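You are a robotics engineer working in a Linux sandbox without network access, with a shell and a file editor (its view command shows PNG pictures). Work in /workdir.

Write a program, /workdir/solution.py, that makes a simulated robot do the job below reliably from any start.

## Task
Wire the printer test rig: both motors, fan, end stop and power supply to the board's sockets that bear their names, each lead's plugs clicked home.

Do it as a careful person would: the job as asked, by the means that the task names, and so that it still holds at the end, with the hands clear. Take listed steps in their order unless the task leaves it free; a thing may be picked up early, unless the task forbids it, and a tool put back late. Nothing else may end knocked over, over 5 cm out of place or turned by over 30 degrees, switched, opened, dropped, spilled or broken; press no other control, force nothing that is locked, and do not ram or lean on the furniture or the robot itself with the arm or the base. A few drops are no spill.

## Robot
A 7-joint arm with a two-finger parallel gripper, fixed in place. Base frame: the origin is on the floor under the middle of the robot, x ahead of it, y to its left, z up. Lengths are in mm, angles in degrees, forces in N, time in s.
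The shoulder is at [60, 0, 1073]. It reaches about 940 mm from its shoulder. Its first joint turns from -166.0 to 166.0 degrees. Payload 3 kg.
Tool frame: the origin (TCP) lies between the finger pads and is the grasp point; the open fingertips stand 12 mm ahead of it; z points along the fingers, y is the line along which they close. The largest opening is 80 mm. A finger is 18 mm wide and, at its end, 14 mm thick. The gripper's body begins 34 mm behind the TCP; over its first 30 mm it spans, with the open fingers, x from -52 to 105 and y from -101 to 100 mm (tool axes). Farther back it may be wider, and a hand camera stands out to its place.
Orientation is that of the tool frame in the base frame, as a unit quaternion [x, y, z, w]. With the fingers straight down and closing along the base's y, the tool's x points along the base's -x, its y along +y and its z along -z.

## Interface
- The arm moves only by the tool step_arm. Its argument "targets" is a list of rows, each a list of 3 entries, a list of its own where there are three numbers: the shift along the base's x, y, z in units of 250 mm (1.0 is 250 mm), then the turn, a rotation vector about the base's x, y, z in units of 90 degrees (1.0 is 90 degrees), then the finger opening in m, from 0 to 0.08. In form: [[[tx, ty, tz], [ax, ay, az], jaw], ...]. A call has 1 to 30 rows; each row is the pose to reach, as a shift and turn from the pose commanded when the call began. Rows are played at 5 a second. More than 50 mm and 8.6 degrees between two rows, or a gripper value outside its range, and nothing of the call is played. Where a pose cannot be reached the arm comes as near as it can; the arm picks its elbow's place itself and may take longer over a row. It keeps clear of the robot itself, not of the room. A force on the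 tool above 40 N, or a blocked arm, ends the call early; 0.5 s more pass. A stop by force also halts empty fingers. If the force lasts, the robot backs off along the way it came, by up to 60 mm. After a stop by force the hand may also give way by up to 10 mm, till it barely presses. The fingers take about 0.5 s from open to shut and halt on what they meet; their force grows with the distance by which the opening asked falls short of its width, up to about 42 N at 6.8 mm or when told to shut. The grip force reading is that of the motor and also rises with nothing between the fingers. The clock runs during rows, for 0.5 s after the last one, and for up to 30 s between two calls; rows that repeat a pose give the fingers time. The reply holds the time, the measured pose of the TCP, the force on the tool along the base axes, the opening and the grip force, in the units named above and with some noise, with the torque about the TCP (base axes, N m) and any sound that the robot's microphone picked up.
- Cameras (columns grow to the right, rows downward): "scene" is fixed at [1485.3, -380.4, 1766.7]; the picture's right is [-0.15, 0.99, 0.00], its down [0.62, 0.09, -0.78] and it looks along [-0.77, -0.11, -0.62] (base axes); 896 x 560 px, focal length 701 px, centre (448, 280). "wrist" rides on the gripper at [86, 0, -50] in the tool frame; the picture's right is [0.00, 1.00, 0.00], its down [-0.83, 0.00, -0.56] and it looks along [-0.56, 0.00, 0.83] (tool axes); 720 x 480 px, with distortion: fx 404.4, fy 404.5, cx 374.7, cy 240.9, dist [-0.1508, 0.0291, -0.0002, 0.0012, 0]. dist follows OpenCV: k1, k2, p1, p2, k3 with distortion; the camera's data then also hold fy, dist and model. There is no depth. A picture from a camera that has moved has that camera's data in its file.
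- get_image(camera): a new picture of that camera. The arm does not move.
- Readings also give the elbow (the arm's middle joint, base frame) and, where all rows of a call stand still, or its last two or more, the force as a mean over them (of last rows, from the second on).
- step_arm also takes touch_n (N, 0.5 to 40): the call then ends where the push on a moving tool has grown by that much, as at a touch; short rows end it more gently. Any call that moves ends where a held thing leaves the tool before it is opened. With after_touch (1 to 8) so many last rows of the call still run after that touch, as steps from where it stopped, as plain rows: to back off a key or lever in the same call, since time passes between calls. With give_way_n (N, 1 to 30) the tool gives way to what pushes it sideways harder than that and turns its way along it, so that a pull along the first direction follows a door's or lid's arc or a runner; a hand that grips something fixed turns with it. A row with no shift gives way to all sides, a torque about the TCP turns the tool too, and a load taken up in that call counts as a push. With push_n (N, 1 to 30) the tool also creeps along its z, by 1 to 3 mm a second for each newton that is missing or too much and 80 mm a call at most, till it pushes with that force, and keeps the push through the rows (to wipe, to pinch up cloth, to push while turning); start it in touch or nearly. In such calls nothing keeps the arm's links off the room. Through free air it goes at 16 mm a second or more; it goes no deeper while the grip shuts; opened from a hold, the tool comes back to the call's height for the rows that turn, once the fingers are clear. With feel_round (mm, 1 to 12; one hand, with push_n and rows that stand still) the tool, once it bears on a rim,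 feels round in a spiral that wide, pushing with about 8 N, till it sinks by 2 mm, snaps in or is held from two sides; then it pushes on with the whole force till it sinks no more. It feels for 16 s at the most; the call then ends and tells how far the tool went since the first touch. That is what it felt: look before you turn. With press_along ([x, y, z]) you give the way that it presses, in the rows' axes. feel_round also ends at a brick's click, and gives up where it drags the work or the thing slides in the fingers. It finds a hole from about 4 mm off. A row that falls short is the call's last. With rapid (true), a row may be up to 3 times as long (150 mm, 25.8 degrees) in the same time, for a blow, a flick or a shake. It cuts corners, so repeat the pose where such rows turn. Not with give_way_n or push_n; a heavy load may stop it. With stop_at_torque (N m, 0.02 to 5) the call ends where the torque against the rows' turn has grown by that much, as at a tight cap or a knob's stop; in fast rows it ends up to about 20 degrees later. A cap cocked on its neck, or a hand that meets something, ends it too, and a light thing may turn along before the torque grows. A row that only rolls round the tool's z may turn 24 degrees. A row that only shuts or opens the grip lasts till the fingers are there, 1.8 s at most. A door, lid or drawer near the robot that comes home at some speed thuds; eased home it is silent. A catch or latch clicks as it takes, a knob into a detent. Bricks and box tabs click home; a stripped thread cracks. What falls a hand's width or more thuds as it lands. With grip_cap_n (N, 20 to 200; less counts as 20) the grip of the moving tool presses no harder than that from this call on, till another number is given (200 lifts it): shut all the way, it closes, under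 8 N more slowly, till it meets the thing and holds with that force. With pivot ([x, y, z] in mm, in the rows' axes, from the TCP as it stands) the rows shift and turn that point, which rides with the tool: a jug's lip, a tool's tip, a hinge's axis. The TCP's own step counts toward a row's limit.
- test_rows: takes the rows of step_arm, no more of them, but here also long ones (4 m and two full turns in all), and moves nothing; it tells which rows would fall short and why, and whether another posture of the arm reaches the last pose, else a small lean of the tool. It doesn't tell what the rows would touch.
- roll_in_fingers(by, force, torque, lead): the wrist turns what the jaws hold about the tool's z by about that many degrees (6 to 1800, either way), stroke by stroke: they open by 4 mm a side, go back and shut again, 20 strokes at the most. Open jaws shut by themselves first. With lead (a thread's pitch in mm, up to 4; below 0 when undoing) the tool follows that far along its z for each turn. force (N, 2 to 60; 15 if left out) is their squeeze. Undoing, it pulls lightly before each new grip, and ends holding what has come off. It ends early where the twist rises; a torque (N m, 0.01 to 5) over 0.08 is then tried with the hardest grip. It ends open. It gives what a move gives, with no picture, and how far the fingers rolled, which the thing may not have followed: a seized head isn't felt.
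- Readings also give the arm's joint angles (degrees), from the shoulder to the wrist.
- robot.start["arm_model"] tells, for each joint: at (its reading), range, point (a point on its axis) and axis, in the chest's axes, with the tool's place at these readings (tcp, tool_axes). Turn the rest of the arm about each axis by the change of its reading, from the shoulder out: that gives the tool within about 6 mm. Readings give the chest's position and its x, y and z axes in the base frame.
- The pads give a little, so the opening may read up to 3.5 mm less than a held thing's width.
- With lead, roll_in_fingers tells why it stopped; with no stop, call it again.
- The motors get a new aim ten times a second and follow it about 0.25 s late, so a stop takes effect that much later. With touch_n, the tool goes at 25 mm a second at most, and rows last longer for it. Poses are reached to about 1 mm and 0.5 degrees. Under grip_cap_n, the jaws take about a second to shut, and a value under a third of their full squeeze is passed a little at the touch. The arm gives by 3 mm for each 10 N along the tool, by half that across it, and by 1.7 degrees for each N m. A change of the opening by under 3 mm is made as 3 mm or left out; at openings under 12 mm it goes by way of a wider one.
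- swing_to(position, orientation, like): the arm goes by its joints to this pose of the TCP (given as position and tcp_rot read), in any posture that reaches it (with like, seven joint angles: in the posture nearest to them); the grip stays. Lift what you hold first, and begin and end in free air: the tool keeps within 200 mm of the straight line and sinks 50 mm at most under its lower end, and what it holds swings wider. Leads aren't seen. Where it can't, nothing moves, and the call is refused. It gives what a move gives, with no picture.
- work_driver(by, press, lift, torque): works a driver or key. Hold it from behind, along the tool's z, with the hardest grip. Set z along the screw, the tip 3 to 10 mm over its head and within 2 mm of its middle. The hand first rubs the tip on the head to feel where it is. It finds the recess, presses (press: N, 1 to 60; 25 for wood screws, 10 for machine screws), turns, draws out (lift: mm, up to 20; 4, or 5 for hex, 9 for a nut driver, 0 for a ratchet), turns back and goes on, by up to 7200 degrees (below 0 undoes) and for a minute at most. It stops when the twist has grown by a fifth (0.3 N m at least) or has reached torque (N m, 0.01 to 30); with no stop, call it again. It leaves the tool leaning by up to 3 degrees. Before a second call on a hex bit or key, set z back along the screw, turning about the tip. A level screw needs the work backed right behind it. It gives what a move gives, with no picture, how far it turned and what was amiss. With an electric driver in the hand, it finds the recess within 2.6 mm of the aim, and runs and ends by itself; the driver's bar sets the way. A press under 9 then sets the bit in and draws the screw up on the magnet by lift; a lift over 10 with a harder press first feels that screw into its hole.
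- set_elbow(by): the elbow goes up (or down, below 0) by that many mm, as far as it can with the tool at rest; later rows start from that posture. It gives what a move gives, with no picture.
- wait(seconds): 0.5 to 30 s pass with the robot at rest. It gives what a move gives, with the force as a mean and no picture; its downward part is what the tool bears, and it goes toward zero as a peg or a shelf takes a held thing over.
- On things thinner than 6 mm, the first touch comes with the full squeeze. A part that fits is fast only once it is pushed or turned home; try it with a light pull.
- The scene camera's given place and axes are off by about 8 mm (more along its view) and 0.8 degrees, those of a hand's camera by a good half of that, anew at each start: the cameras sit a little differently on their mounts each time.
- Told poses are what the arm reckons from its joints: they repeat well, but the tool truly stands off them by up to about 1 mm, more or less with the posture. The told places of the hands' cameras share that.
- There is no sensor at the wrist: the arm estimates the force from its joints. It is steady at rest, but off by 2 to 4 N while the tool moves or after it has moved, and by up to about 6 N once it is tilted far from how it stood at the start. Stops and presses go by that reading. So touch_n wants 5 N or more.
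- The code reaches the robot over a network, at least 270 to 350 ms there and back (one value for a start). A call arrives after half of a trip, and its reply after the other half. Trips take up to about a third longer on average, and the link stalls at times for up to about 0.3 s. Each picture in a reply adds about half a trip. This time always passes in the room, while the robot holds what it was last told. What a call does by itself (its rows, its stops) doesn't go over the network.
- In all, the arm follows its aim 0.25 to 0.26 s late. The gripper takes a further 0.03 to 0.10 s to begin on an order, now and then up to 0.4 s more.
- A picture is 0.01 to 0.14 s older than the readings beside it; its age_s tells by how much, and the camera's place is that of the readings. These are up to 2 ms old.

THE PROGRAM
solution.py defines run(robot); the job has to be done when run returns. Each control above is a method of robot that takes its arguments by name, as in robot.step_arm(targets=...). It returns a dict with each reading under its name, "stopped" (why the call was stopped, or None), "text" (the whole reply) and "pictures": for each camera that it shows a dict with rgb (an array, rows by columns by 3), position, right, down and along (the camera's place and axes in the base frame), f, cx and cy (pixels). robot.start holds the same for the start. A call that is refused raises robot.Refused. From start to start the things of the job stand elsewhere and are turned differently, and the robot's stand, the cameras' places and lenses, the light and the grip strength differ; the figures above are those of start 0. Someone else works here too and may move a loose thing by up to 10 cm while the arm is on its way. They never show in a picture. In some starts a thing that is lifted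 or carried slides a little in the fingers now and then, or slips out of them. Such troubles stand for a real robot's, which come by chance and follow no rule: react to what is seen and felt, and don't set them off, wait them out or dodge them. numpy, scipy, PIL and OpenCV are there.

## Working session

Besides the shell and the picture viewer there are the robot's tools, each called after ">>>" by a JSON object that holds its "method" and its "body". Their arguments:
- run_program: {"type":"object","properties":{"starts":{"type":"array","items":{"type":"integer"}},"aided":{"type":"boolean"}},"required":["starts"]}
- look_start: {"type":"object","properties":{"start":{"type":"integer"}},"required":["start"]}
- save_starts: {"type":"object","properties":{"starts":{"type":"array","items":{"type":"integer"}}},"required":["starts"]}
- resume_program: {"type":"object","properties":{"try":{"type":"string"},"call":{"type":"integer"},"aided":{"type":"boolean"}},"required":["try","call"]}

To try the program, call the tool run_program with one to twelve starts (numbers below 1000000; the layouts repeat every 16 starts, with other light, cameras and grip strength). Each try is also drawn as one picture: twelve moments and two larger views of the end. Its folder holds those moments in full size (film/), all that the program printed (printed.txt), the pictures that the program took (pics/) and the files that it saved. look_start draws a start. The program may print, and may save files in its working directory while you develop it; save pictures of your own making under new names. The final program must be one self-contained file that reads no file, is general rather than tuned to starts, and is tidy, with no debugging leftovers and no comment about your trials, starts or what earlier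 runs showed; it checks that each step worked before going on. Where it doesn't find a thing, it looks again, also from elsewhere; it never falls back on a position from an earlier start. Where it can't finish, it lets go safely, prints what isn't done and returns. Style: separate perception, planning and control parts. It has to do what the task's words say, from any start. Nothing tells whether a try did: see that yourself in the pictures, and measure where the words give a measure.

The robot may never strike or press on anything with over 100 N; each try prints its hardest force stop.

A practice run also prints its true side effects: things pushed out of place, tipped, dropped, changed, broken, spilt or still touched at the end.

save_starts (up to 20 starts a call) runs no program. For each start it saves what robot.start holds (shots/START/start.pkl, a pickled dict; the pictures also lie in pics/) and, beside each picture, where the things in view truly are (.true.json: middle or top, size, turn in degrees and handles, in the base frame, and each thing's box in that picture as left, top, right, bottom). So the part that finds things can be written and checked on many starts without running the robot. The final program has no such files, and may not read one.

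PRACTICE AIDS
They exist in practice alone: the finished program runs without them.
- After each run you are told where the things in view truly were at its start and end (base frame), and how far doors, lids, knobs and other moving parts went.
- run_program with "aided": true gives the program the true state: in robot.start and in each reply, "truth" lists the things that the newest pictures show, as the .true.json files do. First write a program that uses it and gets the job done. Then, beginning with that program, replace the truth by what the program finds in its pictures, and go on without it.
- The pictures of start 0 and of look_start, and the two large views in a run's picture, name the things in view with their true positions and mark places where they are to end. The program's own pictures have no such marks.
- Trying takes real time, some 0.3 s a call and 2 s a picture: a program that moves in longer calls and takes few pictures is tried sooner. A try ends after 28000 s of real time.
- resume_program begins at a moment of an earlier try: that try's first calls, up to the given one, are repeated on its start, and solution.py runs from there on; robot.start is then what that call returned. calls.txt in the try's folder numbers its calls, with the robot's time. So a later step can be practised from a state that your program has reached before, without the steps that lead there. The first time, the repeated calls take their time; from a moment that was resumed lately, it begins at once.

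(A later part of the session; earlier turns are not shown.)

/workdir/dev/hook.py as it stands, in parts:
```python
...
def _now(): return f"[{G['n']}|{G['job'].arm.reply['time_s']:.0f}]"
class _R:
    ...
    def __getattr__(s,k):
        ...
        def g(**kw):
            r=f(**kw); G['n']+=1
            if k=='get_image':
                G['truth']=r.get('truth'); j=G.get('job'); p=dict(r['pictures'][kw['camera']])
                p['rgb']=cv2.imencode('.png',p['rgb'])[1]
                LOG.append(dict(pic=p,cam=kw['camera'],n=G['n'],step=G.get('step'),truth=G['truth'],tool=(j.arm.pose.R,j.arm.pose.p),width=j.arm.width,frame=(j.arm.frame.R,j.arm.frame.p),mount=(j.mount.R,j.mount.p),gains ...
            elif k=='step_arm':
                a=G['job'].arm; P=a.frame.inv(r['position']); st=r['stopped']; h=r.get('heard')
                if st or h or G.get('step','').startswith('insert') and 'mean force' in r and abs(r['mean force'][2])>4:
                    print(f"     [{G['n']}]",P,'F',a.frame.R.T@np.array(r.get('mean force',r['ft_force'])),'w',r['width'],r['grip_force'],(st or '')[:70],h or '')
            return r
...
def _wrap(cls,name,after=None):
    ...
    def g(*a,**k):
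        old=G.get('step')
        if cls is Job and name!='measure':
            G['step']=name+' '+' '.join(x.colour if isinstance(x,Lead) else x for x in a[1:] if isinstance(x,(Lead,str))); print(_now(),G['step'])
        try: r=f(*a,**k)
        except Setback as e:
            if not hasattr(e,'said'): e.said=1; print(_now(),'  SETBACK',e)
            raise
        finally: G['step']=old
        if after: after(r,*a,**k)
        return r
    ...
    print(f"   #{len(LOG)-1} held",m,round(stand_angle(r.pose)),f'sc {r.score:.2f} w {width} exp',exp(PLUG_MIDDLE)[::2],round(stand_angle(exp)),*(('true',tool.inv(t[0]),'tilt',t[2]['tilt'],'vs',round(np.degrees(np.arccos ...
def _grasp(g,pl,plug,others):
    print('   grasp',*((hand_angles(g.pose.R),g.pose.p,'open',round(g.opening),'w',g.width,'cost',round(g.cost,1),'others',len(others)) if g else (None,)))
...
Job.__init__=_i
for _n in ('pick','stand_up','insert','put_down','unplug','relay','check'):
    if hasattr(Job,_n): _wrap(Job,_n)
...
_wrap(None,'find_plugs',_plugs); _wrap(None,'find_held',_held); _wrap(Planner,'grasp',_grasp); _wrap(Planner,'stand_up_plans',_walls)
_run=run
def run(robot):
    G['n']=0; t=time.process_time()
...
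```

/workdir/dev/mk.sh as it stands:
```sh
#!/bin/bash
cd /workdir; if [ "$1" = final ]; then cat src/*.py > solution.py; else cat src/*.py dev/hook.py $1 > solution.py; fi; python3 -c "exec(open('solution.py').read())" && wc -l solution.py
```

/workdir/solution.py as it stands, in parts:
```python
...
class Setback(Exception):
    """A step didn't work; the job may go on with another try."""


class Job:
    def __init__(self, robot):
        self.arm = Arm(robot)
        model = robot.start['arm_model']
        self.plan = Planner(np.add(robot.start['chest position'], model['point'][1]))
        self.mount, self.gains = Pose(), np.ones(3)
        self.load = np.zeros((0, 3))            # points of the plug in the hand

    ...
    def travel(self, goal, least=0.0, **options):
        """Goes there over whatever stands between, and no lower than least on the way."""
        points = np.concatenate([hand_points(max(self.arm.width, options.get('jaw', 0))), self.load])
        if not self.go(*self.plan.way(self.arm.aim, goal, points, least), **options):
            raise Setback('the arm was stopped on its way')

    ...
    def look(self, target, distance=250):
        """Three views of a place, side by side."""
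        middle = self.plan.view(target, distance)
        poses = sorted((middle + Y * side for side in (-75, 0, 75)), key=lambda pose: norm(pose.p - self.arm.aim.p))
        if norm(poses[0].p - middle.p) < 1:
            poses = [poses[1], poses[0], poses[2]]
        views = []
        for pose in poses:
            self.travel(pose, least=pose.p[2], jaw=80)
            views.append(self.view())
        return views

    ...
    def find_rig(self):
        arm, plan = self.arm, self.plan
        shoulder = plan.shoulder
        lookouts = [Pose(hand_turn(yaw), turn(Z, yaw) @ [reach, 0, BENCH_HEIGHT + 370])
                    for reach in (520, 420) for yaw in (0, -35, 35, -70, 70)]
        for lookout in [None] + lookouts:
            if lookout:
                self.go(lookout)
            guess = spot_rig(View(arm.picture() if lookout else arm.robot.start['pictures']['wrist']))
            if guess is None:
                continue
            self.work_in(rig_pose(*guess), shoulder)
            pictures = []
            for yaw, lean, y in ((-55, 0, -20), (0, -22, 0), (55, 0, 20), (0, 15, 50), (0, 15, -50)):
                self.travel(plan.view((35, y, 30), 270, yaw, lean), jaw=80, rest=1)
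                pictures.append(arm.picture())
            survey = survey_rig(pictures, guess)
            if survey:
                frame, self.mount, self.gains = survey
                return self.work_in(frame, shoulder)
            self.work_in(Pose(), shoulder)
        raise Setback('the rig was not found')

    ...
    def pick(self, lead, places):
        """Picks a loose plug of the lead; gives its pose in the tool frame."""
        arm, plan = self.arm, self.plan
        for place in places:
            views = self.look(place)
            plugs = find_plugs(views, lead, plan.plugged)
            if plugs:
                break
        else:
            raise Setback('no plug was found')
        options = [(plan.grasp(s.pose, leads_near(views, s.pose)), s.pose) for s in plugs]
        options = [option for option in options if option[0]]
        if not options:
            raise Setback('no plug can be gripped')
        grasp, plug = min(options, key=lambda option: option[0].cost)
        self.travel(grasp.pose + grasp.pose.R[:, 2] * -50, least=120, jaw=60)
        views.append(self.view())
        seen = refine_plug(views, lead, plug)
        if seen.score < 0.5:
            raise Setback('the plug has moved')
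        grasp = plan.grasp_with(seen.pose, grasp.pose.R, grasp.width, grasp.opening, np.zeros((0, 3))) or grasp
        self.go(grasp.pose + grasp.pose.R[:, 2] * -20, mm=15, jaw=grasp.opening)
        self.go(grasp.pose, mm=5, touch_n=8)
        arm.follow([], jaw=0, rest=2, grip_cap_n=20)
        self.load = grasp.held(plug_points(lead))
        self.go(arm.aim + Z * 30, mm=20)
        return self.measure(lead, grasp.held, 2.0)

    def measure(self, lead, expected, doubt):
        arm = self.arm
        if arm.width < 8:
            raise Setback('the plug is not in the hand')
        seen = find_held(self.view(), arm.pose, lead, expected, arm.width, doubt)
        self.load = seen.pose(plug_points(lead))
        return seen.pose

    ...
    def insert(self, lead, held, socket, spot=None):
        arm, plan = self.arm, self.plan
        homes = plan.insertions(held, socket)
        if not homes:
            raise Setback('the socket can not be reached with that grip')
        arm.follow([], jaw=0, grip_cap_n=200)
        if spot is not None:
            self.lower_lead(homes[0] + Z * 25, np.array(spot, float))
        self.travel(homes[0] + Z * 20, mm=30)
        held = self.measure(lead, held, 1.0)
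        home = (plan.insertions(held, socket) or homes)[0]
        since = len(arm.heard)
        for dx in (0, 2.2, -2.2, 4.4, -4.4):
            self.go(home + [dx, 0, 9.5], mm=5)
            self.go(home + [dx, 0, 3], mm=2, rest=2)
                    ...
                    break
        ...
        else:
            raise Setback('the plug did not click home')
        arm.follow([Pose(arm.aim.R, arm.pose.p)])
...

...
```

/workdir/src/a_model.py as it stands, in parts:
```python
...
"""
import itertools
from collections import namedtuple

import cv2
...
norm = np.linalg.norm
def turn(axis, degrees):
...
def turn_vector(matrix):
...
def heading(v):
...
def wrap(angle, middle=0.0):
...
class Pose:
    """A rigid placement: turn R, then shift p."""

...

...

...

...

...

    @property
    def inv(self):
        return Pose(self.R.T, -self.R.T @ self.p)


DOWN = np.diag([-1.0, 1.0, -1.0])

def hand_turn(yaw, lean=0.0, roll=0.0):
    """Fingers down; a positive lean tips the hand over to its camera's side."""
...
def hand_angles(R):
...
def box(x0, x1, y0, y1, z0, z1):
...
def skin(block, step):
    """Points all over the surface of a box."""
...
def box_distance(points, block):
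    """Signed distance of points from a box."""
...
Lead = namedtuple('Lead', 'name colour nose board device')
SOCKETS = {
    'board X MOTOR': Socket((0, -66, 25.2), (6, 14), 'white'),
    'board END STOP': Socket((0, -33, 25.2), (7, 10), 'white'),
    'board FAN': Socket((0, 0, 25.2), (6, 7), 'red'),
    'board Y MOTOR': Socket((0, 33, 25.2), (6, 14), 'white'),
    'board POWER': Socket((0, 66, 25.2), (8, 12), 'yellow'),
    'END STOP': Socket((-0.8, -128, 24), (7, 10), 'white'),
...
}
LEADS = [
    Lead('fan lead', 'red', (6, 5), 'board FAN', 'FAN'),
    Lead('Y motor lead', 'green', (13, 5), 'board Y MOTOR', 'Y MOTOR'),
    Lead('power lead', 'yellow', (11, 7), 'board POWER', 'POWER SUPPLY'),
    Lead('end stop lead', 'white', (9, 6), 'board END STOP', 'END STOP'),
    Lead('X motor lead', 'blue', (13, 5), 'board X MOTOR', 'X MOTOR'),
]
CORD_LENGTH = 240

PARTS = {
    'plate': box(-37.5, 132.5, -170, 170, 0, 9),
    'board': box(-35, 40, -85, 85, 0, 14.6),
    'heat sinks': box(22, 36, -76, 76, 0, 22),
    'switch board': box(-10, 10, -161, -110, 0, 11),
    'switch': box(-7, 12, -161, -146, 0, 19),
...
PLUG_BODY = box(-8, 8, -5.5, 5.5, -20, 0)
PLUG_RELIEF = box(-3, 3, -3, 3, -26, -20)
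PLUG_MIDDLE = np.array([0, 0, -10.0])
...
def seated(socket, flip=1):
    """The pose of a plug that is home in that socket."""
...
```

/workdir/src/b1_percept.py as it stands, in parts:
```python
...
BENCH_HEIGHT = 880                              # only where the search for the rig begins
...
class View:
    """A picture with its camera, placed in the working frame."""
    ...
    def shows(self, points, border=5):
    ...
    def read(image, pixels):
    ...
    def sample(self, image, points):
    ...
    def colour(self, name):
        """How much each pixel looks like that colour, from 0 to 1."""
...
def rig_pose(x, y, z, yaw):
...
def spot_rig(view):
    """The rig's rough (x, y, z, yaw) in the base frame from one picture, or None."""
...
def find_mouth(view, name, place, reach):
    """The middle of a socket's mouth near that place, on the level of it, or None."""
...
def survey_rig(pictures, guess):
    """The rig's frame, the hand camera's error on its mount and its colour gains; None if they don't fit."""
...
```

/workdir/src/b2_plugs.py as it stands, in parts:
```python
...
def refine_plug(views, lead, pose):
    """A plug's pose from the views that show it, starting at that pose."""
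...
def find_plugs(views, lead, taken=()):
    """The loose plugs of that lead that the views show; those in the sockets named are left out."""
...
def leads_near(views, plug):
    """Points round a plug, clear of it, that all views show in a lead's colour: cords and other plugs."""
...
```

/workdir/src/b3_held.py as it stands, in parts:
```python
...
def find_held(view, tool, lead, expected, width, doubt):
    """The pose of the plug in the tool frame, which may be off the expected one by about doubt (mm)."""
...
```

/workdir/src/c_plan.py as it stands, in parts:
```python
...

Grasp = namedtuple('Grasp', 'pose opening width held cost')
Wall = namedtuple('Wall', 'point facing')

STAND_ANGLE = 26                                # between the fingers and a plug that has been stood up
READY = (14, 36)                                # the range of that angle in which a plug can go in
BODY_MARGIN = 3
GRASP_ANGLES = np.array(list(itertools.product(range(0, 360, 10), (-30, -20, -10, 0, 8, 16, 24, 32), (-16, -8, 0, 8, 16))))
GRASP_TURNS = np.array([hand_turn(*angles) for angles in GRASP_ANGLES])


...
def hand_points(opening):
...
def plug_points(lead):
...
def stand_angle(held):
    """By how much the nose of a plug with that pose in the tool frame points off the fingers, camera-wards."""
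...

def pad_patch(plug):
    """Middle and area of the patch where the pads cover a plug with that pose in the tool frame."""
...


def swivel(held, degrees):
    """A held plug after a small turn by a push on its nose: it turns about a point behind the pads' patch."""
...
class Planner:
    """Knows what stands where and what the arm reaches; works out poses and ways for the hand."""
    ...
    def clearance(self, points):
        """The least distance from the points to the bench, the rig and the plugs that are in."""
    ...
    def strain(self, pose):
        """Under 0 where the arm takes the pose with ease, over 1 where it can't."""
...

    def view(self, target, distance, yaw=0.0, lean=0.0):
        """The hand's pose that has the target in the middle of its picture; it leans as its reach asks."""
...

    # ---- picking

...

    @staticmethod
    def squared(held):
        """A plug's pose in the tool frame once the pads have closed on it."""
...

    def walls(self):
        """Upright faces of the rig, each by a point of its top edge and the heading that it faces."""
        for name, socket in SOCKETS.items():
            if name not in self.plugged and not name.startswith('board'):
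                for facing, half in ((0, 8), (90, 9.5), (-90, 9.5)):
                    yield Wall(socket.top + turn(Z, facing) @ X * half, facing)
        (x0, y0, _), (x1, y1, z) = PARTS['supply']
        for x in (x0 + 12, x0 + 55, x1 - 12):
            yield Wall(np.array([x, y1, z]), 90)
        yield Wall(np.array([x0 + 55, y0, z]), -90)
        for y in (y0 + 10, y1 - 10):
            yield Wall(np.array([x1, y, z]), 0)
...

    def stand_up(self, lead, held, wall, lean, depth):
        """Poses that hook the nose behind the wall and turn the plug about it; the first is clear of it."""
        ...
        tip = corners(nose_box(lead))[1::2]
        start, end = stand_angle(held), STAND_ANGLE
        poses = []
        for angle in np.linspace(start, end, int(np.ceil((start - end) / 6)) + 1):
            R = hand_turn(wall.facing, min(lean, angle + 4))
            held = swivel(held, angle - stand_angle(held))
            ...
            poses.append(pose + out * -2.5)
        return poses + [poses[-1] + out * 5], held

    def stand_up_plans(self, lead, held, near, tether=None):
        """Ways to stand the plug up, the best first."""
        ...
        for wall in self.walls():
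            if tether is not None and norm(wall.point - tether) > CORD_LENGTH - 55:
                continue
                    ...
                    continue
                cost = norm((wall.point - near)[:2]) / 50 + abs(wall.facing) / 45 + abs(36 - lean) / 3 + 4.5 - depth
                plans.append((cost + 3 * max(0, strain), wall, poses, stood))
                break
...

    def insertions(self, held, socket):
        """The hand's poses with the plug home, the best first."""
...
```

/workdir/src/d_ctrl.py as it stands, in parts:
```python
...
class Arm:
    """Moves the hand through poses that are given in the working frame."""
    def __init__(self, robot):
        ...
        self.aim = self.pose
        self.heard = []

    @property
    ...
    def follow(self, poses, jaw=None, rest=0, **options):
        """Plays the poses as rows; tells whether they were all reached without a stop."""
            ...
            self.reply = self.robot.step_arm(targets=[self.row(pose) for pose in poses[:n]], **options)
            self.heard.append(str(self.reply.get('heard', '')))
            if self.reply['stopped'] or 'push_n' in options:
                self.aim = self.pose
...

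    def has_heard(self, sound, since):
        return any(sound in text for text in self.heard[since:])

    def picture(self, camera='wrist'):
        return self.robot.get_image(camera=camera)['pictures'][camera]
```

```bash
cd /workdir && python3 - <<'E'
import re
p='src/c_plan.py'; s=open(p).read()
s=s.replace("""Grasp = namedtuple('Grasp', 'pose opening width held cost')""","""Grasp = namedtuple('Grasp', 'pose approach opening width held cost')""")
s=s.replace("""STAND_ANGLE = 26                                # between the fingers and a plug that has been stood up
READY = (14, 36)                                # the range of that angle in which a plug can go in
""","""STAND_ANGLE = 25                                # between the fingers and a plug that has been stood up
READY = (10, 36)                                # the range of that angle in which a plug can go in
STEEPEST = 100                                  # and the greatest from which it can be stood up
OVERSHOOT = 4                                   # makes up for the arm's give while it stands a plug up
""")
s=s.replace("""def pad_patch(plug):""","""def is_ready(held):
    return READY[0] <= stand_angle(held) <= READY[1]


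def upright(across=0):
    \"\"\"The best pose in the tool frame for a plug that is held across its width (0) or its thickness (1).\"\"\"
    R = turn(Y, STAND_ANGLE) @ turn(Z, 0 if across else 90)
    return Pose(R, [-1, 0, 8] - R @ PLUG_MIDDLE)


def winding(pose, tether):
    \"\"\"How far a cord has to go round the fingers from the held plug to the place where it is fast.\"\"\"
    return 0.0 if tether is None else wrap(heading(tether - pose.p) - hand_angles(pose.R)[0])


def pad_patch(plug):""")
a=s.index("    # ---- picking"); b=s.index("    @staticmethod\n    def squared")
s=s[:a]+'''    def tether(self, lead):
        """Where the lead's cord is fast, if one of its plugs is in."""
        for name in (lead.board, lead.device):
            if name in self.plugged:
                return seated(name)([0, 0, PLUG_RELIEF[0, 2]])
        return None

    # ---- picking

    def grasp(self, plug, others, socket):
        """The best way to pick that plug for that socket, with the points of other leads about, or None."""
        narrow = 2.0 if self.insertions(upright(1), socket) else HOPELESS
        choices = []
        for (_, lean, roll), R in zip(GRASP_ANGLES, turn(Z, heading(-plug.R[:, 2])) @ GRASP_TURNS):
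            held = Pose(R.T @ plug.R)
            across = int(np.argmax(abs(held.R[1, :2])))
            skew = np.degrees(np.arccos(min(1.0, abs(held.R[1, across]))))
            angle = stand_angle(held)
            if skew > 38 or abs(angle) > 125:
                continue
            work = 0.0 if is_ready(held) else 1.5 + max(0, angle - 90) / 5 if READY[1] < angle < STEEPEST else HOPELESS
            choices.append((work + (skew / 12) ** 2 + abs(lean) / 30 + abs(roll) / 10 + narrow * across, R, across, skew))
        best = None
        for cost, R, across, skew in sorted(choices, key=lambda choice: choice[0]):
            if best and cost >= best.cost:
                break
            width = 2 * PLUG_BODY[1, across]
            for spare, more in ((12, 0.0), (6, 1.0)):
                grasp = self.grasp_with(plug, R, width, width + spare + skew / 3, others)
                if grasp and (not best or cost + more + grasp.cost < best.cost):
                    best = grasp._replace(cost=cost + more + grasp.cost)
        return best

    def grasp_with(self, plug, R, width, opening, others=np.zeros((0, 3))):
        """The deepest grasp with the hand so turned; its cost is that of its flaws."""
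        angle = stand_angle(Pose(R.T @ plug.R))
        sideways = R @ turn(Y, angle - 90 * np.sign(angle)) @ Z
        pose = Pose(R, plug([0, 0, -13]) - R[:, 2] * 5)
        if self.strain(pose) > 1:
            return None
        hand = hand_points(opening)
        for _ in range(5):
            missing = 1.0 - self.clearance(pose(hand))
            if missing < 0.05:
                break
            pose = pose + R[:, 2] * -max(0.4, missing)
        held = self.squared(pose.inv @ plug)
        area = pad_patch(held)[1]
        if missing >= 0.05 or area < 80:
            return None
        for approach in (sideways, R[:, 2]):
            if min(self.clearance((pose + approach * -back)(hand)) for back in (8, 18, 30, APPROACH)) >= 0.9:
                between = box(-10, 10, -opening / 2 - 15, opening / 2 + 15, -25, 16)
                in_the_way = (box_distance(pose.inv(others), between) < 0).sum()
                cost = max(0, 140 - area) / 12 + 2 * max(0, self.strain(pose)) + min(8, np.sqrt(in_the_way))
                return Grasp(pose, approach, opening, width, held, cost)
        return None

    def lay_down(self, points, held, spot):
        """The hand's pose that has the held plug just over a spot, as near to lying as the arm's reach allows."""
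        flat = float(np.clip(stand_angle(held) - 90, -30, 30))
        poses = [Pose(hand_turn(0, lean), spot) for lean in np.arange(flat, 41, 5)]
        pose = min(poses, key=lambda pose: max(0.0, self.strain(pose))) + Z * 60
        for _ in range(8):
            pose = pose + Z * (1.5 - self.clearance(pose(points)))
        return pose

'''+s[b:]
s=s.replace("BODY_MARGIN = 3\n","BODY_MARGIN = 3\nAPPROACH = 45                                   # the length of the straight way in to a grasp\nHOPELESS = 20                                   # the cost of a grasp that only serves to move a plug\n")
a=s.index("    def walls(self)"); b=s.index("    def stand_up(self")
s=s[:a]+'''    def walls(self):
        """Upright faces of the rig, each by a point of its top edge and the heading that it faces."""
        for name, socket in SOCKETS.items():
            if name not in self.plugged:
                for facing, half in ((0, 8), (90, 9.5), (-90, 9.5)):
                    yield Wall(socket.top + turn(Z, facing) @ X * half, facing)
        (_, y0, _), (x1, y1, z) = PARTS['supply']
        yield Wall(np.array([x1, y0 + 5, z]), 0)
        yield Wall(np.array([x1 - 12, y1, z]), 90)

'''+s[b:]
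s=s.replace("start, end = stand_angle(held), STAND_ANGLE\n","start, end = stand_angle(held), STAND_ANGLE - OVERSHOOT\n")
s=s.replace("R = hand_turn(wall.facing, min(lean, angle + 4))","R = hand_turn(wall.facing, min(lean, angle + 8))")
s=s.replace("return poses + [poses[-1] + out * 5], held","return poses + [poses[-1] + out * 5], swivel(held, OVERSHOOT)")
s=s.replace("""                cost = norm((wall.point - near)[:2]) / 50 + abs(wall.facing) / 45 + abs(36 - lean) / 3 + 4.5 - depth
                plans.append((cost + 3 * max(0, strain), wall, poses, stood))""","""                cost = norm((wall.point - near)[:2]) / 50 + abs(wall.facing) / 30 + abs(36 - lean) / 3 + 4.5 - depth
                cost += 3 * max(0, strain) + max(0, abs(winding(poses[-1], tether)) - 150) / 10
                plans.append((cost, wall, poses, stood))""")
a=s.index("    def insertions(self")
s=s[:a]+'''    def insertions(self, held, socket, tether=None):
        """The hand's poses with the held plug home in the socket, the best first."""
        centred = held + Y * -held(PLUG_MIDDLE)[1]
        hand = hand_points(abs(held.R[1]) @ [16, 11, 0] + 3)
        found = []
        for flip in (1, -1):
            pose = seated(socket, flip) @ centred.inv
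            room = min(self.clearance((pose + Z * up)(hand)) for up in (0, 15))
            if room > 0 and self.strain(pose) <= 1:
                cost = max(0, self.strain(pose)) + abs(hand_angles(pose.R)[0]) / 30 + abs(winding(pose, tether)) / 90
                found.append((cost, seated(socket, flip) @ held.inv))
        return [pose for _, pose in sorted(found, key=lambda f: f[0])]
'''
open(p,'w').write(s)

p='src/d_ctrl.py'; s=open(p).read()
s=s.replace("        self.heard = []\n","        self.sounds = Counter()\n")
s=s.replace("            self.heard.append(str(self.reply.get('heard', '')))\n","            self.sounds.update(re.findall('snap|pop', str(self.reply.get('heard', ''))))\n")
s=s.replace('''    def has_heard(self, sound, since):
        return any(sound in text for text in self.heard[since:])

''','')
s=s.replace('''    @property
    def force(self):''','''    @property
    def grips(self):
        return self.width > 8 and self.width - self.jaw > 0.5 and self.reply['grip_force'] > 5

    @property
    def force(self):''')
open(p,'w').write(s)
p='src/a_model.py'; s=open(p).read()
s=s.replace("import itertools\nfrom collections import namedtuple","import itertools\nimport re\nfrom collections import Counter, namedtuple")
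a=s.index("LEADS = ["); b=s.index("CORD_LENGTH")
s=s[:a]+'''LEADS = [
    Lead('fan lead', 'red', (6, 5), 'board FAN', 'FAN'),
    Lead('Y motor lead', 'green', (13, 5), 'board Y MOTOR', 'Y MOTOR'),
    Lead('power lead', 'yellow', (11, 7), 'board POWER', 'POWER SUPPLY'),
    Lead('X motor lead', 'blue', (13, 5), 'board X MOTOR', 'X MOTOR'),
    Lead('end stop lead', 'white', (9, 6), 'board END STOP', 'END STOP'),
]
'''+s[b:]
open(p,'w').write(s)

p='src/b2_plugs.py'; s=open(p).read()
s+='''

def is_seated(views, lead, socket):
    """Whether the views show a plug of the lead in that socket."""
    plug = seated(socket)
    body = plug(skin(box(-5, 5, -3, 3, -17, -6), 3))
    views = [view for view in views if view.shows(body).all() and view.sample(view.free, body).min() > 0.5]
    fills = [view.sample(view.colour(lead.colour), body).mean() for view in views]
    mouths = sum(find_mouth(view, socket, Pose(), 2) is not None for view in views)
    return len(views) > 1 and np.median(fills) > 0.45 and mouths < 2
'''
open(p,'w').write(s)
E
cat > src/e_job.py <<'E'

class Setback(Exception):
    """A step didn't work; the job may go on with another try."""


class OutOfReach(Setback):
    """A plug can't be had where it lies."""


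# Level places within a cord's length of each socket of the board, where the lead's other plug can wait.
PARKING = {
    'board FAN': [(75, 140, 41), (90, 150, 41), (60, 150, 41)],
    'board Y MOTOR': [(80, 145, 41), (95, 155, 41), (60, 155, 41)],
    'board POWER': [(40, 245, 0), (80, 235, 0), (0, 245, 0)],
    'board X MOTOR': [(40, -245, 0), (80, -235, 0), (0, -245, 0)],
    'board END STOP': [(30, -225, 0), (60, -220, 0), (-10, -225, 0)],
}
SEARCH = [(40, 300, 0), (40, -330, 0), (40, 0, 20), (40, -480, 0), (40, 450, 0), (140, 260, 0), (140, -300, 0)]
ABOVE_CORDS = 200                               # the fingertips pass over the wired leads from this height on
HANGING = 205                                   # how far a lead hangs down from the hand
TRIES = 12


class Job:
    def __init__(self, robot):
        self.arm = Arm(robot)
        self.shoulder = np.add(robot.start['chest position'], robot.start['arm_model']['point'][1])
        self.plan = Planner(self.shoulder)
        self.mount, self.gains = Pose(), np.ones(3)
        self.lead = LEADS[0]                    # the lead that is being wired
        self.held = None                        # the pose of its plug in the tool frame
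        self.place = SEARCH[0]                  # where the next plug is looked for first
        self.parkings = Counter()
        self.pops = 0                           # the plugs that were heard coming out and are accounted for

    @property
    def tether(self):
        return self.plan.tether(self.lead)

    def points(self, opening=0.0):
        """The hand and the plug in it."""
        hand = hand_points(max(self.arm.width, opening))
        return hand if self.held is None else np.concatenate([hand, self.held(plug_points(self.lead))])

    # ---- moving

    def go(self, *waypoints, mm=45.0, **options):
        poses, last = [], self.arm.aim
        for pose in waypoints:
            if norm(pose.p - last.p) + norm(pose.R - last.R) > 0.01:
                poses += self.plan.between(last, pose, mm)
            last = pose
        return self.arm.follow(poses, **options)

    def move(self, *waypoints, **options):
        if not self.go(*waypoints, **options):
            raise Setback(self.arm.reply['stopped'])

    def travel(self, goal, least=0.0, **options):
        """Goes there over whatever stands between, and no lower than least on the way."""
        self.move(*self.plan.way(self.arm.aim, goal, self.points(options.get('jaw', 0)), least), **options)

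    def carry(self, goal):
        """Takes the held plug there; a cord that is fast is led so that it doesn't wind round the fingers."""
        start, tether = self.arm.aim, self.tether
        if tether is not None and norm((goal.p - start.p)[:2]) + norm(turn_vector(goal.R @ start.R.T)) > 50:
            yaw = hand_angles(goal.R)[0]
            over = Pose(hand_turn(yaw), tether + turn(Z, yaw) @ [-50, 0, 145])
            self.move(start + Z * max(0, 105 - start.p[2]), over, goal + Z * max(0, 125 - goal.p[2]), mm=30)
        self.travel(goal, mm=30)

    def carry_hanging(self, goal, spot):
        """Lifts the whole lead by the held plug, sets its other plug down at the spot and goes on to the goal."""
        back = (goal.p - spot) * [1, 1, 0]
        low = Pose(goal.R, spot + back / norm(back) * 20 + Z * HANGING)
        crossing = self.plan.plugged and abs(self.arm.aim.p[1] + low.p[1]) < abs(self.arm.aim.p[1] - low.p[1])
        height = HANGING + (ABOVE_CORDS - 20 if crossing else 100)
        ends = [self.plan.eased(Pose(pose.R, [*pose.p[:2], height])) for pose in (self.arm.aim, low)]
        self.move(*ends, mm=35, rest=5)
        self.move(low, mm=18)
        way = goal.p - low.p
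        self.move(*(low + way * [np.sin(a), np.sin(a), 1 - np.cos(a)] for a in np.linspace(0, np.pi / 2, 15)[1:]))

    # ---- looking

    def view(self):
        arm = self.arm
        return View(arm.picture(), arm.frame, self.mount, self.gains, (arm.pose, arm.width))

    def look(self, target, distance=260, yaw=0):
        """Three views of a place, side by side."""
        middle = self.plan.view(target, distance, yaw)
        side = middle.R[:, 1] * 75 * (np.sign(middle.R[:, 1] @ (self.arm.aim.p - middle.p)) or 1)
        views, least = [], ABOVE_CORDS
        for pose in (middle + side, middle, middle + -side):
            self.travel(self.plan.eased(pose), least, jaw=80)
            views.append(self.view())
            least = pose.p[2]
        return views

    def work_in(self, frame):
        self.arm.work_in(frame)
        self.plan.shoulder = frame.inv(self.shoulder)

    def find_rig(self):
        arm = self.arm
        lookouts = [Pose(hand_turn(yaw), turn(Z, yaw) @ [reach, 0, BENCH_HEIGHT + 370])
                    for reach in (520, 420) for yaw in (0, -35, 35, -70, 70)]
        for lookout in [None] + lookouts:
            if lookout:
                self.move(lookout)
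            guess = spot_rig(View(arm.picture() if lookout else arm.robot.start['pictures']['wrist']))
            if guess is None:
                continue
            self.work_in(rig_pose(*guess))
            pictures = []
            for yaw, lean, y in ((-55, 0, -20), (0, -22, 0), (55, 0, 20), (0, 15, 50), (0, 15, -50)):
                self.travel(self.plan.view((35, y, 30), 270, yaw, lean), jaw=80, rest=1)
                pictures.append(arm.picture())
            survey = survey_rig(pictures, guess)
            if survey:
                frame, self.mount, self.gains = survey
                self.work_in(frame)
                return
            self.work_in(Pose())
        raise Setback('the rig was not found')

    def find_loose(self):
        """The views that show loose plugs of the lead, and those plugs."""
        tether = self.tether
        places = [self.place] + (SEARCH if tether is None else [tether * [1, 1, 0] + X * 30])
        for place in places:
            if tether is not None and norm((place - tether)[:2]) > CORD_LENGTH:
                continue
            views = self.look(place)
            plugs = find_plugs(views, self.lead, self.plan.plugged)
            if plugs:
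                self.place = plugs[0].pose(PLUG_MIDDLE)
                return views, [sighting.pose for sighting in plugs]
        raise OutOfReach('no loose plug was found')

    def measure(self, doubt):
        """Looks how the plug sits between the pads."""
        arm = self.arm
        if not arm.grips:
            raise Setback('the plug is not in the hand')
        view = self.view()
        seen = find_held(view, arm.pose, self.lead, self.held, arm.width, doubt)
        self.held = seen.pose
        return view

    # ---- one plug

    def pick(self, socket):
        """Picks a loose plug of the lead for that socket."""
        plan, lead = self.plan, self.lead
        views, plugs = self.find_loose()
        side = np.sign(PARKING[lead.board][0][1])
        options = [(plan.grasp(plug, leads_near(views, plug), socket), plug) for plug in plugs]
        options = [(grasp.cost + side * plug.p[1] / 12, grasp, plug) for grasp, plug in options
                   if grasp and (self.tether is None or grasp.cost < HOPELESS)]
        if not options:
            raise OutOfReach('no plug can be gripped where it lies')
        _, grasp, plug = min(options, key=lambda option: option[0])
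        self.travel(grasp.pose + grasp.approach * -APPROACH, self.arm.aim.p[2], jaw=50)
        seen = refine_plug(views + [self.view()], lead, plug)
        if seen.score < 0.5:
            raise Setback('the plug has moved')
        grasp = plan.grasp_with(seen.pose, grasp.pose.R, grasp.width, grasp.opening) or grasp
        self.move(grasp.pose + grasp.approach * -20, mm=15, jaw=grasp.opening)
        self.take(grasp.pose, grasp.width, grasp.held)
        self.move(self.arm.aim + Z * 30, mm=15)
        self.measure(2.0)

    def take(self, pose, width, held):
        """Feels its way to the pose and shuts the fingers lightly on a plug of that width."""
        arm = self.arm
        if not self.go(pose, mm=5, touch_n=8) and norm(arm.pose.p - pose.p) > 4.5:
            raise Setback('something is in the way of the fingers')
        arm.follow([], jaw=width - 2.2, rest=2)
        if not arm.grips or abs(arm.width - width + 0.5) > 1.5:
            raise Setback('the fingers did not close squarely on the plug')
        self.held = arm.pose.inv @ pose @ held

    def stand_up(self, socket):
        """Turns the plug between the pads till it points nearly along the fingers."""
        arm, tether = self.arm, self.tether
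        near = arm.aim.p if tether is None else SOCKETS[socket].top
        plans = self.plan.stand_up_plans(self.lead, self.held, near, tether)
        if not plans:
            raise Setback('the plug can not be stood up as it is held')
        _, wall, poses, stood = plans[0]
        above = poses[0] + Z * 20
        if tether is None and norm((above.p - arm.aim.p)[:2]) > 220:
            self.carry_hanging(above, np.array([30, np.sign(wall.point[1]) * 250, 0]))
        self.carry(above)
        if not self.go(poses[0], mm=5, touch_n=8) and norm(arm.pose.p - poses[0].p) > 2:
            raise Setback('something is in the way of the plug')
        self.move(*poses[1:-1])
        self.move(poses[-1], poses[-1] + Z * 20, mm=10)
        self.held = stood
        self.measure(1.5)

    def home(self, socket):
        """The hand's pose with the held plug home in the socket."""
        homes = self.plan.insertions(self.held, socket, self.tether)
        if not homes or pad_patch(self.held)[1] < 50:
            raise Setback('the plug can not go in as it is held')
        return homes[0]

    def insert(self, socket):
        arm = self.arm
        above = self.home(socket) + Z * 20
        arm.follow([], jaw=0)
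        if self.tether is None:
            spots = PARKING[socket]
            self.place = np.array(spots[self.parkings[socket] % len(spots)], float)
            self.parkings[socket] += 1
            self.carry_hanging(above, self.place)
        self.carry(above)
        mouth = find_mouth(self.measure(1.0), socket, Pose(), 3)
        home = self.home(socket)
        if mouth is not None:
            home = home + Y * (mouth[1] - SOCKETS[socket].top[1])
        snaps = arm.sounds['snap']
        for shift in (0, 2.2, -2.2, 4.4, -4.4):
            if self.push(home + X * shift) and arm.sounds['snap'] > snaps:
                self.plan.plugged.add(socket)
                self.release()
                return
            self.move(Pose(home.R, [*arm.aim.p[:2], home.p[2] + 9.5]), mm=5)
        raise Setback('the plug did not click home')

    def push(self, home):
        """Pushes the held plug home if its nose goes into the mouth; tells whether it did."""
        arm = self.arm
        self.move(home + Z * 9.5, mm=5)
        self.go(home + Z * 3, mm=2, rest=2)
        if arm.pose.p[2] - home.p[2] > 5.8 and arm.force[2] > 10:
            return False
        self.go(home + Z * -5, mm=2, rest=2)
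        return True

    def release(self, spare=4.5):
        """Lets go of the plug and draws the hand out along its fingers and up."""
        arm = self.arm
        arm.follow([Pose(arm.aim.R, arm.pose.p)])
        arm.follow([], jaw=arm.width + spare, rest=1)
        self.held = None
        self.go(arm.aim + arm.aim.R[:, 2] * -25, mm=12)
        self.go(arm.aim + Z * 90, mm=30)

    def grip_seated(self, socket):
        """Takes hold of the plug in that socket."""
        self.plan.plugged.discard(socket)
        homes = self.plan.insertions(upright(), socket)
        self.plan.plugged.add(socket)
        if not homes:
            raise Setback('the plug can not be reached in its socket')
        self.travel(homes[0] + homes[0].R[:, 2] * -30, ABOVE_CORDS, jaw=22)
        self.take(homes[0], 16, upright())
        self.arm.follow([], jaw=0)

    def unplug(self, socket):
        self.grip_seated(socket)
        pops = self.arm.sounds['pop']
        self.plan.plugged.discard(socket)
        self.move(self.arm.aim + Z * 25, mm=5)
        self.pops += min(1, self.arm.sounds['pop'] - pops)
        self.measure(1.5)

    def put_down(self):
        """Lays the held plug down on a free, level place."""
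        arm, plan = self.arm, self.plan
        if self.tether is None:
            side = np.sign(arm.aim.p[1] if abs(arm.aim.p[1]) > 180 else PARKING[self.lead.board][0][1])
            spot = np.array([30, side * 235, 0])
        else:
            spot = np.array(PARKING[self.lead.board][0], float)
        pose = plan.lay_down(self.points(24), self.held, spot)
        if self.tether is None and abs(arm.aim.p[1]) < 180:
            self.carry_hanging(pose + Z * 30, spot + Y * side * 90)
        self.carry(pose + Z * 30)
        self.go(pose, mm=5, touch_n=8)
        self.place = spot
        self.release(8)

    def let_go(self):
        """Frees the hand after a setback."""
        arm = self.arm
        if arm.grips and self.held is not None:
            try:
                self.move(arm.aim + Z * 15, mm=8)
                self.put_down()
                return
            except Setback as setback:
                print(f'{self.lead.name}: while putting it down, {setback}')
        self.release(8 if arm.width > 8 else 20)

    # ---- the whole job

    def open_ends(self, lead):
        return [name for name in (lead.board, lead.device) if name not in self.plan.plugged]

    def connect(self):
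        """Brings one more plug of the lead home; the board's end goes first."""
        lead = self.lead
        try:
            self.pick(self.open_ends(lead)[0])
        except OutOfReach as setback:
            if self.tether is None:
                raise
            print(f'{lead.name}: {setback}, so it is laid anew')
            self.unplug(lead.board if lead.board in self.plan.plugged else lead.device)
        socket = self.open_ends(lead)[0]
        for _ in range(2):
            if stand_angle(self.held) > READY[1]:
                self.stand_up(socket)
        self.insert(socket)

    def wire(self, lead):
        self.lead = lead
        for _ in range(TRIES):
            if not self.open_ends(lead):
                return
            try:
                self.connect()
            except Setback as setback:
                print(f'{lead.name}: {setback}')
                self.let_go()
            if self.arm.sounds['pop'] > self.pops:
                self.check()

    def check(self):
        """Looks which plugs are in their sockets."""
        views = self.look((35, 0, 30), 290)
        for lead in LEADS:
            for socket in (lead.board, lead.device):
                if socket in self.plan.plugged and not is_seated(views, lead, socket):
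                    print(f'{lead.name}: it has come out of {socket}')
                    self.plan.plugged.discard(socket)
        self.pops = self.arm.sounds['pop']


def run(robot):
    job = Job(robot)
    job.find_rig()
    for _ in range(3):
        for lead in LEADS:
            job.wire(lead)
        job.check()
        if len(job.plan.plugged) == len(SOCKETS):
            break
E
python3 - <<'E'
p='/workdir/src/c_plan.py'; s=open(p).read()
s=s.replace('''    def view(self, target''','''    def eased(self, pose):
        """The pose, with the hand leaning as much more as the arm's reach asks."""
        out = turn(Z, heading(pose.p - self.shoulder)) @ Y
        poses = [Pose(turn(out, -more) @ pose.R, pose.p) for more in sorted(range(-30, 41, 5), key=abs)]
        return min(poses, key=lambda pose: max(0.0, self.strain(pose)))

    def view(self, target''')
open(p,'w').write(s)
p='/workdir/dev/hook.py'; s=open(p).read()
s=s.replace("G['step']=name+' '+' '.join(x.colour if isinstance(x,Lead) else x for x in a[1:] if isinstance(x,(Lead,str))); print(_now(),G['step'])","G['step']=name+' '+a[0].lead.colour+' '+' '.join(x for x in a[1:] if isinstance(x,str)); print(_now(),G['step'])")
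s=s.replace("def _grasp(g,pl,plug,others):","def _grasp(g,pl,plug,others,s):")
s=s.replace("""        except Setback as e:
            if not hasattr(e,'said'): e.said=1; print(_now(),'  SETBACK',e)
            raise
""","")
s=s.replace("for _n in ('pick','stand_up','insert','put_down','unplug','relay','check'):","for _n in ('pick','stand_up','insert','put_down','unplug','check'):")
s=s.replace("_run=run\n","""def _take(r,j,*a): print('   took w',j.arm.width,'f',j.arm.reply['grip_force'],'off',j.arm.pose.p-a[0].p)
_wrap(None,'find_mouth',lambda r,v,n,*a: print('   mouth',None if r is None else r-SOCKETS[n].top) if G.get('step','').startswith('insert') else None)
_t=Job.take
def _t2(j,*a):
    try: _t(j,*a)
    finally: _take(0,j,*a)
Job.take=_t2
_run=run
""")
s=s.replace("G.get('step','')","(G.get('step') or '')")
open(p,'w').write(s)
E
dev/mk.sh
```

```text
1454 solution.py
```

>>> {"method": "run_program", "body": {"starts": [4,1], "aided": true}}

```text
start 4: the program ran to its end; ended at 979 s after 524 calls; force stops 3, the hardest at 53 N; side effects: none; picture: runs/013_start4/film.png
truly, at the start (base frame, mm): green motor lead middle [614.0, 295.0, 883.0]; green plug middle [559.0, 349.0, 885.0], turned -117.0 degrees; green plug middle [538.0, 307.0, 885.0], turned -117.0 degrees; red fan lead middle [613.0, 216.0, 883.0]; red plug middle [547.0, 255.0, 885.0], turned -103.0 degrees; red plug middle [536.0, 208.0, 885.0], turned -103.0 degrees; yellow power lead middle [556.0, -276.0, 883.0]; yellow plug middle [481.0, -259.0, 885.0], turned -85.0 degrees; yellow plug middle [485.0, -306.0, 885.0], turned -85.0 degrees; white switch lead middle [629.0, -308.0, 883.0]; white plug middle [553.0, -319.0, 885.0], turned -64.0 degrees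; white plug middle [573.0, -362.0, 885.0], turned -64.0 degrees; blue motor lead middle [630.0, -462.0, 883.0]; blue plug middle [570.0, -415.0, 885.0], turned -110.0 degrees; blue plug middle [553.0, -460.0, 885.0], turned -110.0 degrees; glass wash jar middle [740.0, 20.0, 925.0], turned -90.0 degrees
truly, at the end (base frame, mm): green motor lead middle [544.0, 15.0, 982.0]; green plug middle [596.0, -43.0, 950.0], turned 90.0 degrees; green plug middle [513.0, 28.0, 915.0], turned -91.0 degrees; red fan lead middle [563.0, 39.0, 936.0]; red plug middle [571.0, 30.0, 897.0], turned 14.0 degrees; red plug middle [513.0, -5.0, 915.0], turned -91.0 degrees; yellow power lead middle [615.0, 142.0, 914.0]; yellow plug middle [539.0, 116.0, 938.0], turned 90.0 degrees; yellow plug middle [586.0, 200.0, 889.0], turned -17.0 degrees; white switch lead middle [629.0, -308.0, 883.0]; white plug middle [553.0, -319.0, 885.0], turned -64.0 degrees; white plug middle [573.0, -362.0, 885.0], turned -64.0 degrees; blue motor lead middle [630.0, -462.0, 883.0]; blue plug middle [570.0, -415.0, 885.0], turned -110.0 degrees; blue plug middle [553.0, -460.0, 885.0], turned -110.0 degrees; wire brush middle [740.0, 240.0, 900.0], turned -87.0 degrees
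truly, parts that move: frame corner screw turns from 0 (shut) to 1440 (open) degrees: 0 at the start, 0 to 0 on the way, 0 at the end
2 31.3  
     [468] [-10.3  65.   40.4] F [-1.5  0.7  4.5] w 15.2 31.2  
power lead: the plug did not click home
[470|882] put_down yellow 
[479|902] pick yellow board POWER
   #98 plug [ 46.2 297.3   4.4] dir 53 dip 0 roll 5 sc 0.91 err [ 0.3  0.2 -1.1] 179
   #98 plug [ 33.  246.7  10.8] dir 150 dip -14 roll 68 sc 0.89 err [ 1.   1.  -0.5] 30
   grasp [-136.9   -0.     0. ] [ 44.4 294.9  13. ] open 32 w 16.0 cost 2.8 others 52
   grasp [-40. -20.   0.] [ 38.2 243.1  19.5] open 30 w 11.0 cost 7.5 others 166
   took w 15.4 f 18.5 off [ 0.7 -0.7 -0.2]
   #100 held [3.9 0.8 6.8] 103 sc 0.85 w 15.4 exp [2.9 8.1] 90 true [2.6 0.5 5. ] tilt 95 vs 102
[493|924] stand_up yellow board POWER
   walls [(6.6, [27.0, 133.0, 50.0], 0), (10.6, [8.0, -66.0, 25.0], 0)]
   #101 held [3.5 0.9 7.3] 2 sc 0.41 w 15.4 exp [-0.2 12.1] 25 true [ 2.3 -0.6  5. ] tilt 66 vs 27
[499|942] insert yellow board POWER
     [503] [ 22.8 129.7  65.3] F [-1.   0.5  8.5] w 15.2 31.3 stopped in row 3: the force on the tool passed its limit at 46 N (the  
power lead: stopped in row 3: the force on the tool passed its limit at 46 N (the readings are from after the stop); the commanded pose is now the measured one
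[504|951] put_down yellow 
     [507] [ 21.9 118.   64.7] F [-0.4  1.5  3.2] w 15.2 31.0 stopped in row 5: the force on the tool passed its limit at 53 N (the  
power lead: while putting it down, stopped in row 5: the force on the tool passed its limit at 53 N (the readings are from after the stop); the commanded pose is now the measured one
[511|962] pick yellow board POWER
   #104 plug [ 72.8 204.6   8.5] dir 76 dip -2 roll 51 sc 0.90 err [ 0.2  0.5 -1. ] 177
   grasp [-94.3 -10.    8. ] [ 70.4 200.   18.8] open 34 w 11.0 cost 13.9 others 23
   took w 7.8 f 0.1 off [-55.2 -23.  116. ]
power lead: the fingers did not close squarely on the plug
Traceback (most recent call last):
  File "solution.py", line 1443, in _t2
    try: _t(j,*a)
         ~~^^^^^^
  File "solution.py", line 1204, in take
    raise Setback('the fingers did not close squarely on the plug')
<run_path>.Setback: the fingers did not close squarely on the plug

During handling of the above exception, another exception occurred:

Traceback (most recent call last):
Refused: row 1 steps farther than a row can; nothing moved
cpu 129

start 1: the program ran to its end; ended at 4330 s after 2888 calls; force stops 0; side effects: none; picture: runs/013_start1/film.png
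truly, at the start (base frame, mm): green motor lead middle [880.0, 287.0, 883.0]; green plug middle [817.0, 331.0, 885.0], turned -108.0 degrees; green plug middle [803.0, 286.0, 885.0], turned -108.0 degrees; red fan lead middle [808.0, 249.0, 883.0]; red plug middle [737.0, 283.0, 885.0], turned -93.0 degrees; red plug middle [734.0, 235.0, 885.0], turned -93.0 degrees; yellow power lead middle [745.0, -272.0, 883.0]; yellow plug middle [690.0, -255.0, 885.0], turned -116.0 degrees; yellow plug middle [669.0, -298.0, 885.0], turned -116.0 degrees; white switch lead middle [845.0, -304.0, 883.0]; white plug middle [769.0, -289.0, 885.0], turned -84.0 degrees; white plug middle [775.0, -337.0, 885.0], turned -84.0 degrees; blue motor lead middle [745.0, -406.0, 883.0]; blue plug middle [669.0, -415.0, 885.0], turned -65.0 degrees; blue plug middle [689.0, -459.0, 885.0], turned -65.0 degrees
truly, at the end (base frame, mm): green motor lead middle [880.0, 287.0, 883.0]; green plug middle [817.0, 331.0, 885.0], turned -108.0 degrees; green plug middle [803.0, 286.0, 885.0], turned -108.0 degrees; red fan lead middle [763.0, 219.0, 883.0]; red plug middle [762.0, 309.0, 885.0], turned -153.0 degrees; red plug middle [721.0, 244.0, 886.0], turned 145.0 degrees; yellow power lead middle [745.0, -272.0, 883.0]; yellow plug middle [690.0, -255.0, 885.0], turned -116.0 degrees; yellow plug middle [669.0, -298.0, 885.0], turned -116.0 degrees; white switch lead middle [845.0, -304.0, 883.0]; white plug middle [769.0, -289.0, 885.0], turned -84.0 degrees; white plug middle [775.0, -337.0, 885.0], turned -84.0 degrees; blue motor lead middle [745.0, -406.0, 883.0]; blue plug middle [669.0, -415.0, 885.0], turned -65.0 degrees; blue plug middle [689.0, -459.0, 885.0], turned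 -65.0 degrees; glass wash jar middle [940.0, 20.0, 925.0], turned -90.0 degrees
truly, parts that move: frame corner screw turns from 0 (shut) to 1440 (open) degrees: 0 at the start, 0 to 0 on the way, 0 at the end; spares case latch slides from 0 (shut) to 26 (open) mm: 0 at the start, 0 to 0 on the way, 0 at the end
d not close squarely on the plug
[2806|4205] pick white board END STOP
   #741 plug [  61.5 -331.1    6.4] dir -173 dip 1 roll 3 sc 0.92 err [-0.   1.1 -0.1] 1
   #741 plug [  56.4 -283.5    6.1] dir -173 dip 1 roll 2 sc 0.91 err [ 0.9  0.7 -0.4] 1
   grasp [ 6.6 -0.   0. ] [  64.4 -330.7   13. ] open 29 w 16.0 cost 2.6 others 73
   grasp [ 6.5 -0.   0. ] [  59.4 -283.2   13. ] open 29 w 16.0 cost 3.3 others 171
   took w 14.0 f 0.2 off [-4.3 -1.2 41.6]
end stop lead: the fingers did not close squarely on the plug
[2821|4228] pick white board END STOP
   #745 plug [  61.5 -331.3    6.5] dir -173 dip 1 roll 3 sc 0.92 err [0.1 0.9 0. ] 1
   #745 plug [  56.5 -283.7    6.1] dir -173 dip 1 roll 2 sc 0.91 err [ 1.   0.5 -0.4] 1
   grasp [ 6.8 -0.   0. ] [  64.5 -330.9   13. ] open 29 w 16.0 cost 2.6 others 76
   grasp [ 6.7 -0.   0. ] [  59.5 -283.3   13. ] open 29 w 16.0 cost 3.5 others 171
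   took w 14.0 f 0.0 off [-4.2 -0.9 41.9]
end stop lead: the fingers did not close squarely on the plug
[2836|4250] pick white board END STOP
   #749 plug [  61.3 -331.2    6.8] dir -173 dip 1 roll 3 sc 0.92 err [-0.2  1.   0.3] 1
   #749 plug [  56.2 -283.7    6.4] dir -173 dip 1 roll 1 sc 0.91 err [ 0.6  0.4 -0.1] 1
   grasp [ 6.7 -0.   0. ] [  64.2 -330.9   13. ] open 29 w 16.0 cost 2.6 others 76
   grasp [ 6.7 -0.   0. ] [  59.2 -283.4   13. ] open 28 w 16.0 cost 3.5 others 176
   took w 14.0 f 0.1 off [-3.8 -0.5 41.7]
end stop lead: the fingers did not close squarely on the plug
[2851|4275] pick white board END STOP
   #753 plug [  61.3 -331.2    6.7] dir -173 dip 1 roll 3 sc 0.92 err [-0.1  1.   0.2] 2
   #753 plug [  56.3 -283.7    6.4] dir -173 dip 1 roll 1 sc 0.91 err [ 0.7  0.5 -0.1] 1
   grasp [ 6.8 -0.   0. ] [  64.3 -330.8   13. ] open 29 w 16.0 cost 2.6 others 72
   grasp [ 6.7 -0.   0. ] [  59.3 -283.3   13. ] open 28 w 16.0 cost 3.5 others 167
   took w 14.0 f 0.1 off [-4.3 -0.7 42.2]
end stop lead: the fingers did not close squarely on the plug
[2866|4300] pick white board END STOP
   #757 plug [  61.6 -331.2    6.4] dir -173 dip 1 roll 3 sc 0.92 err [ 0.1  1.  -0. ] 1
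   #757 plug [  56.5 -283.7    6.2] dir -173 dip 1 roll 2 sc 0.90 err [ 0.9  0.5 -0.3] 1
   grasp [ 6.9 -0.   0. ] [  64.5 -330.9   13. ] open 29 w 16.0 cost 2.6 others 69
   grasp [ 6.8 -0.   0. ] [  59.5 -283.3   13. ] open 29 w 16.0 cost 2.9 others 161
   took w 14.0 f 0.1 off [-3.6 -2.1 41.6]
end stop lead: the fingers did not close squarely on the plug
[2881|4323] check white 
cpu 442
```

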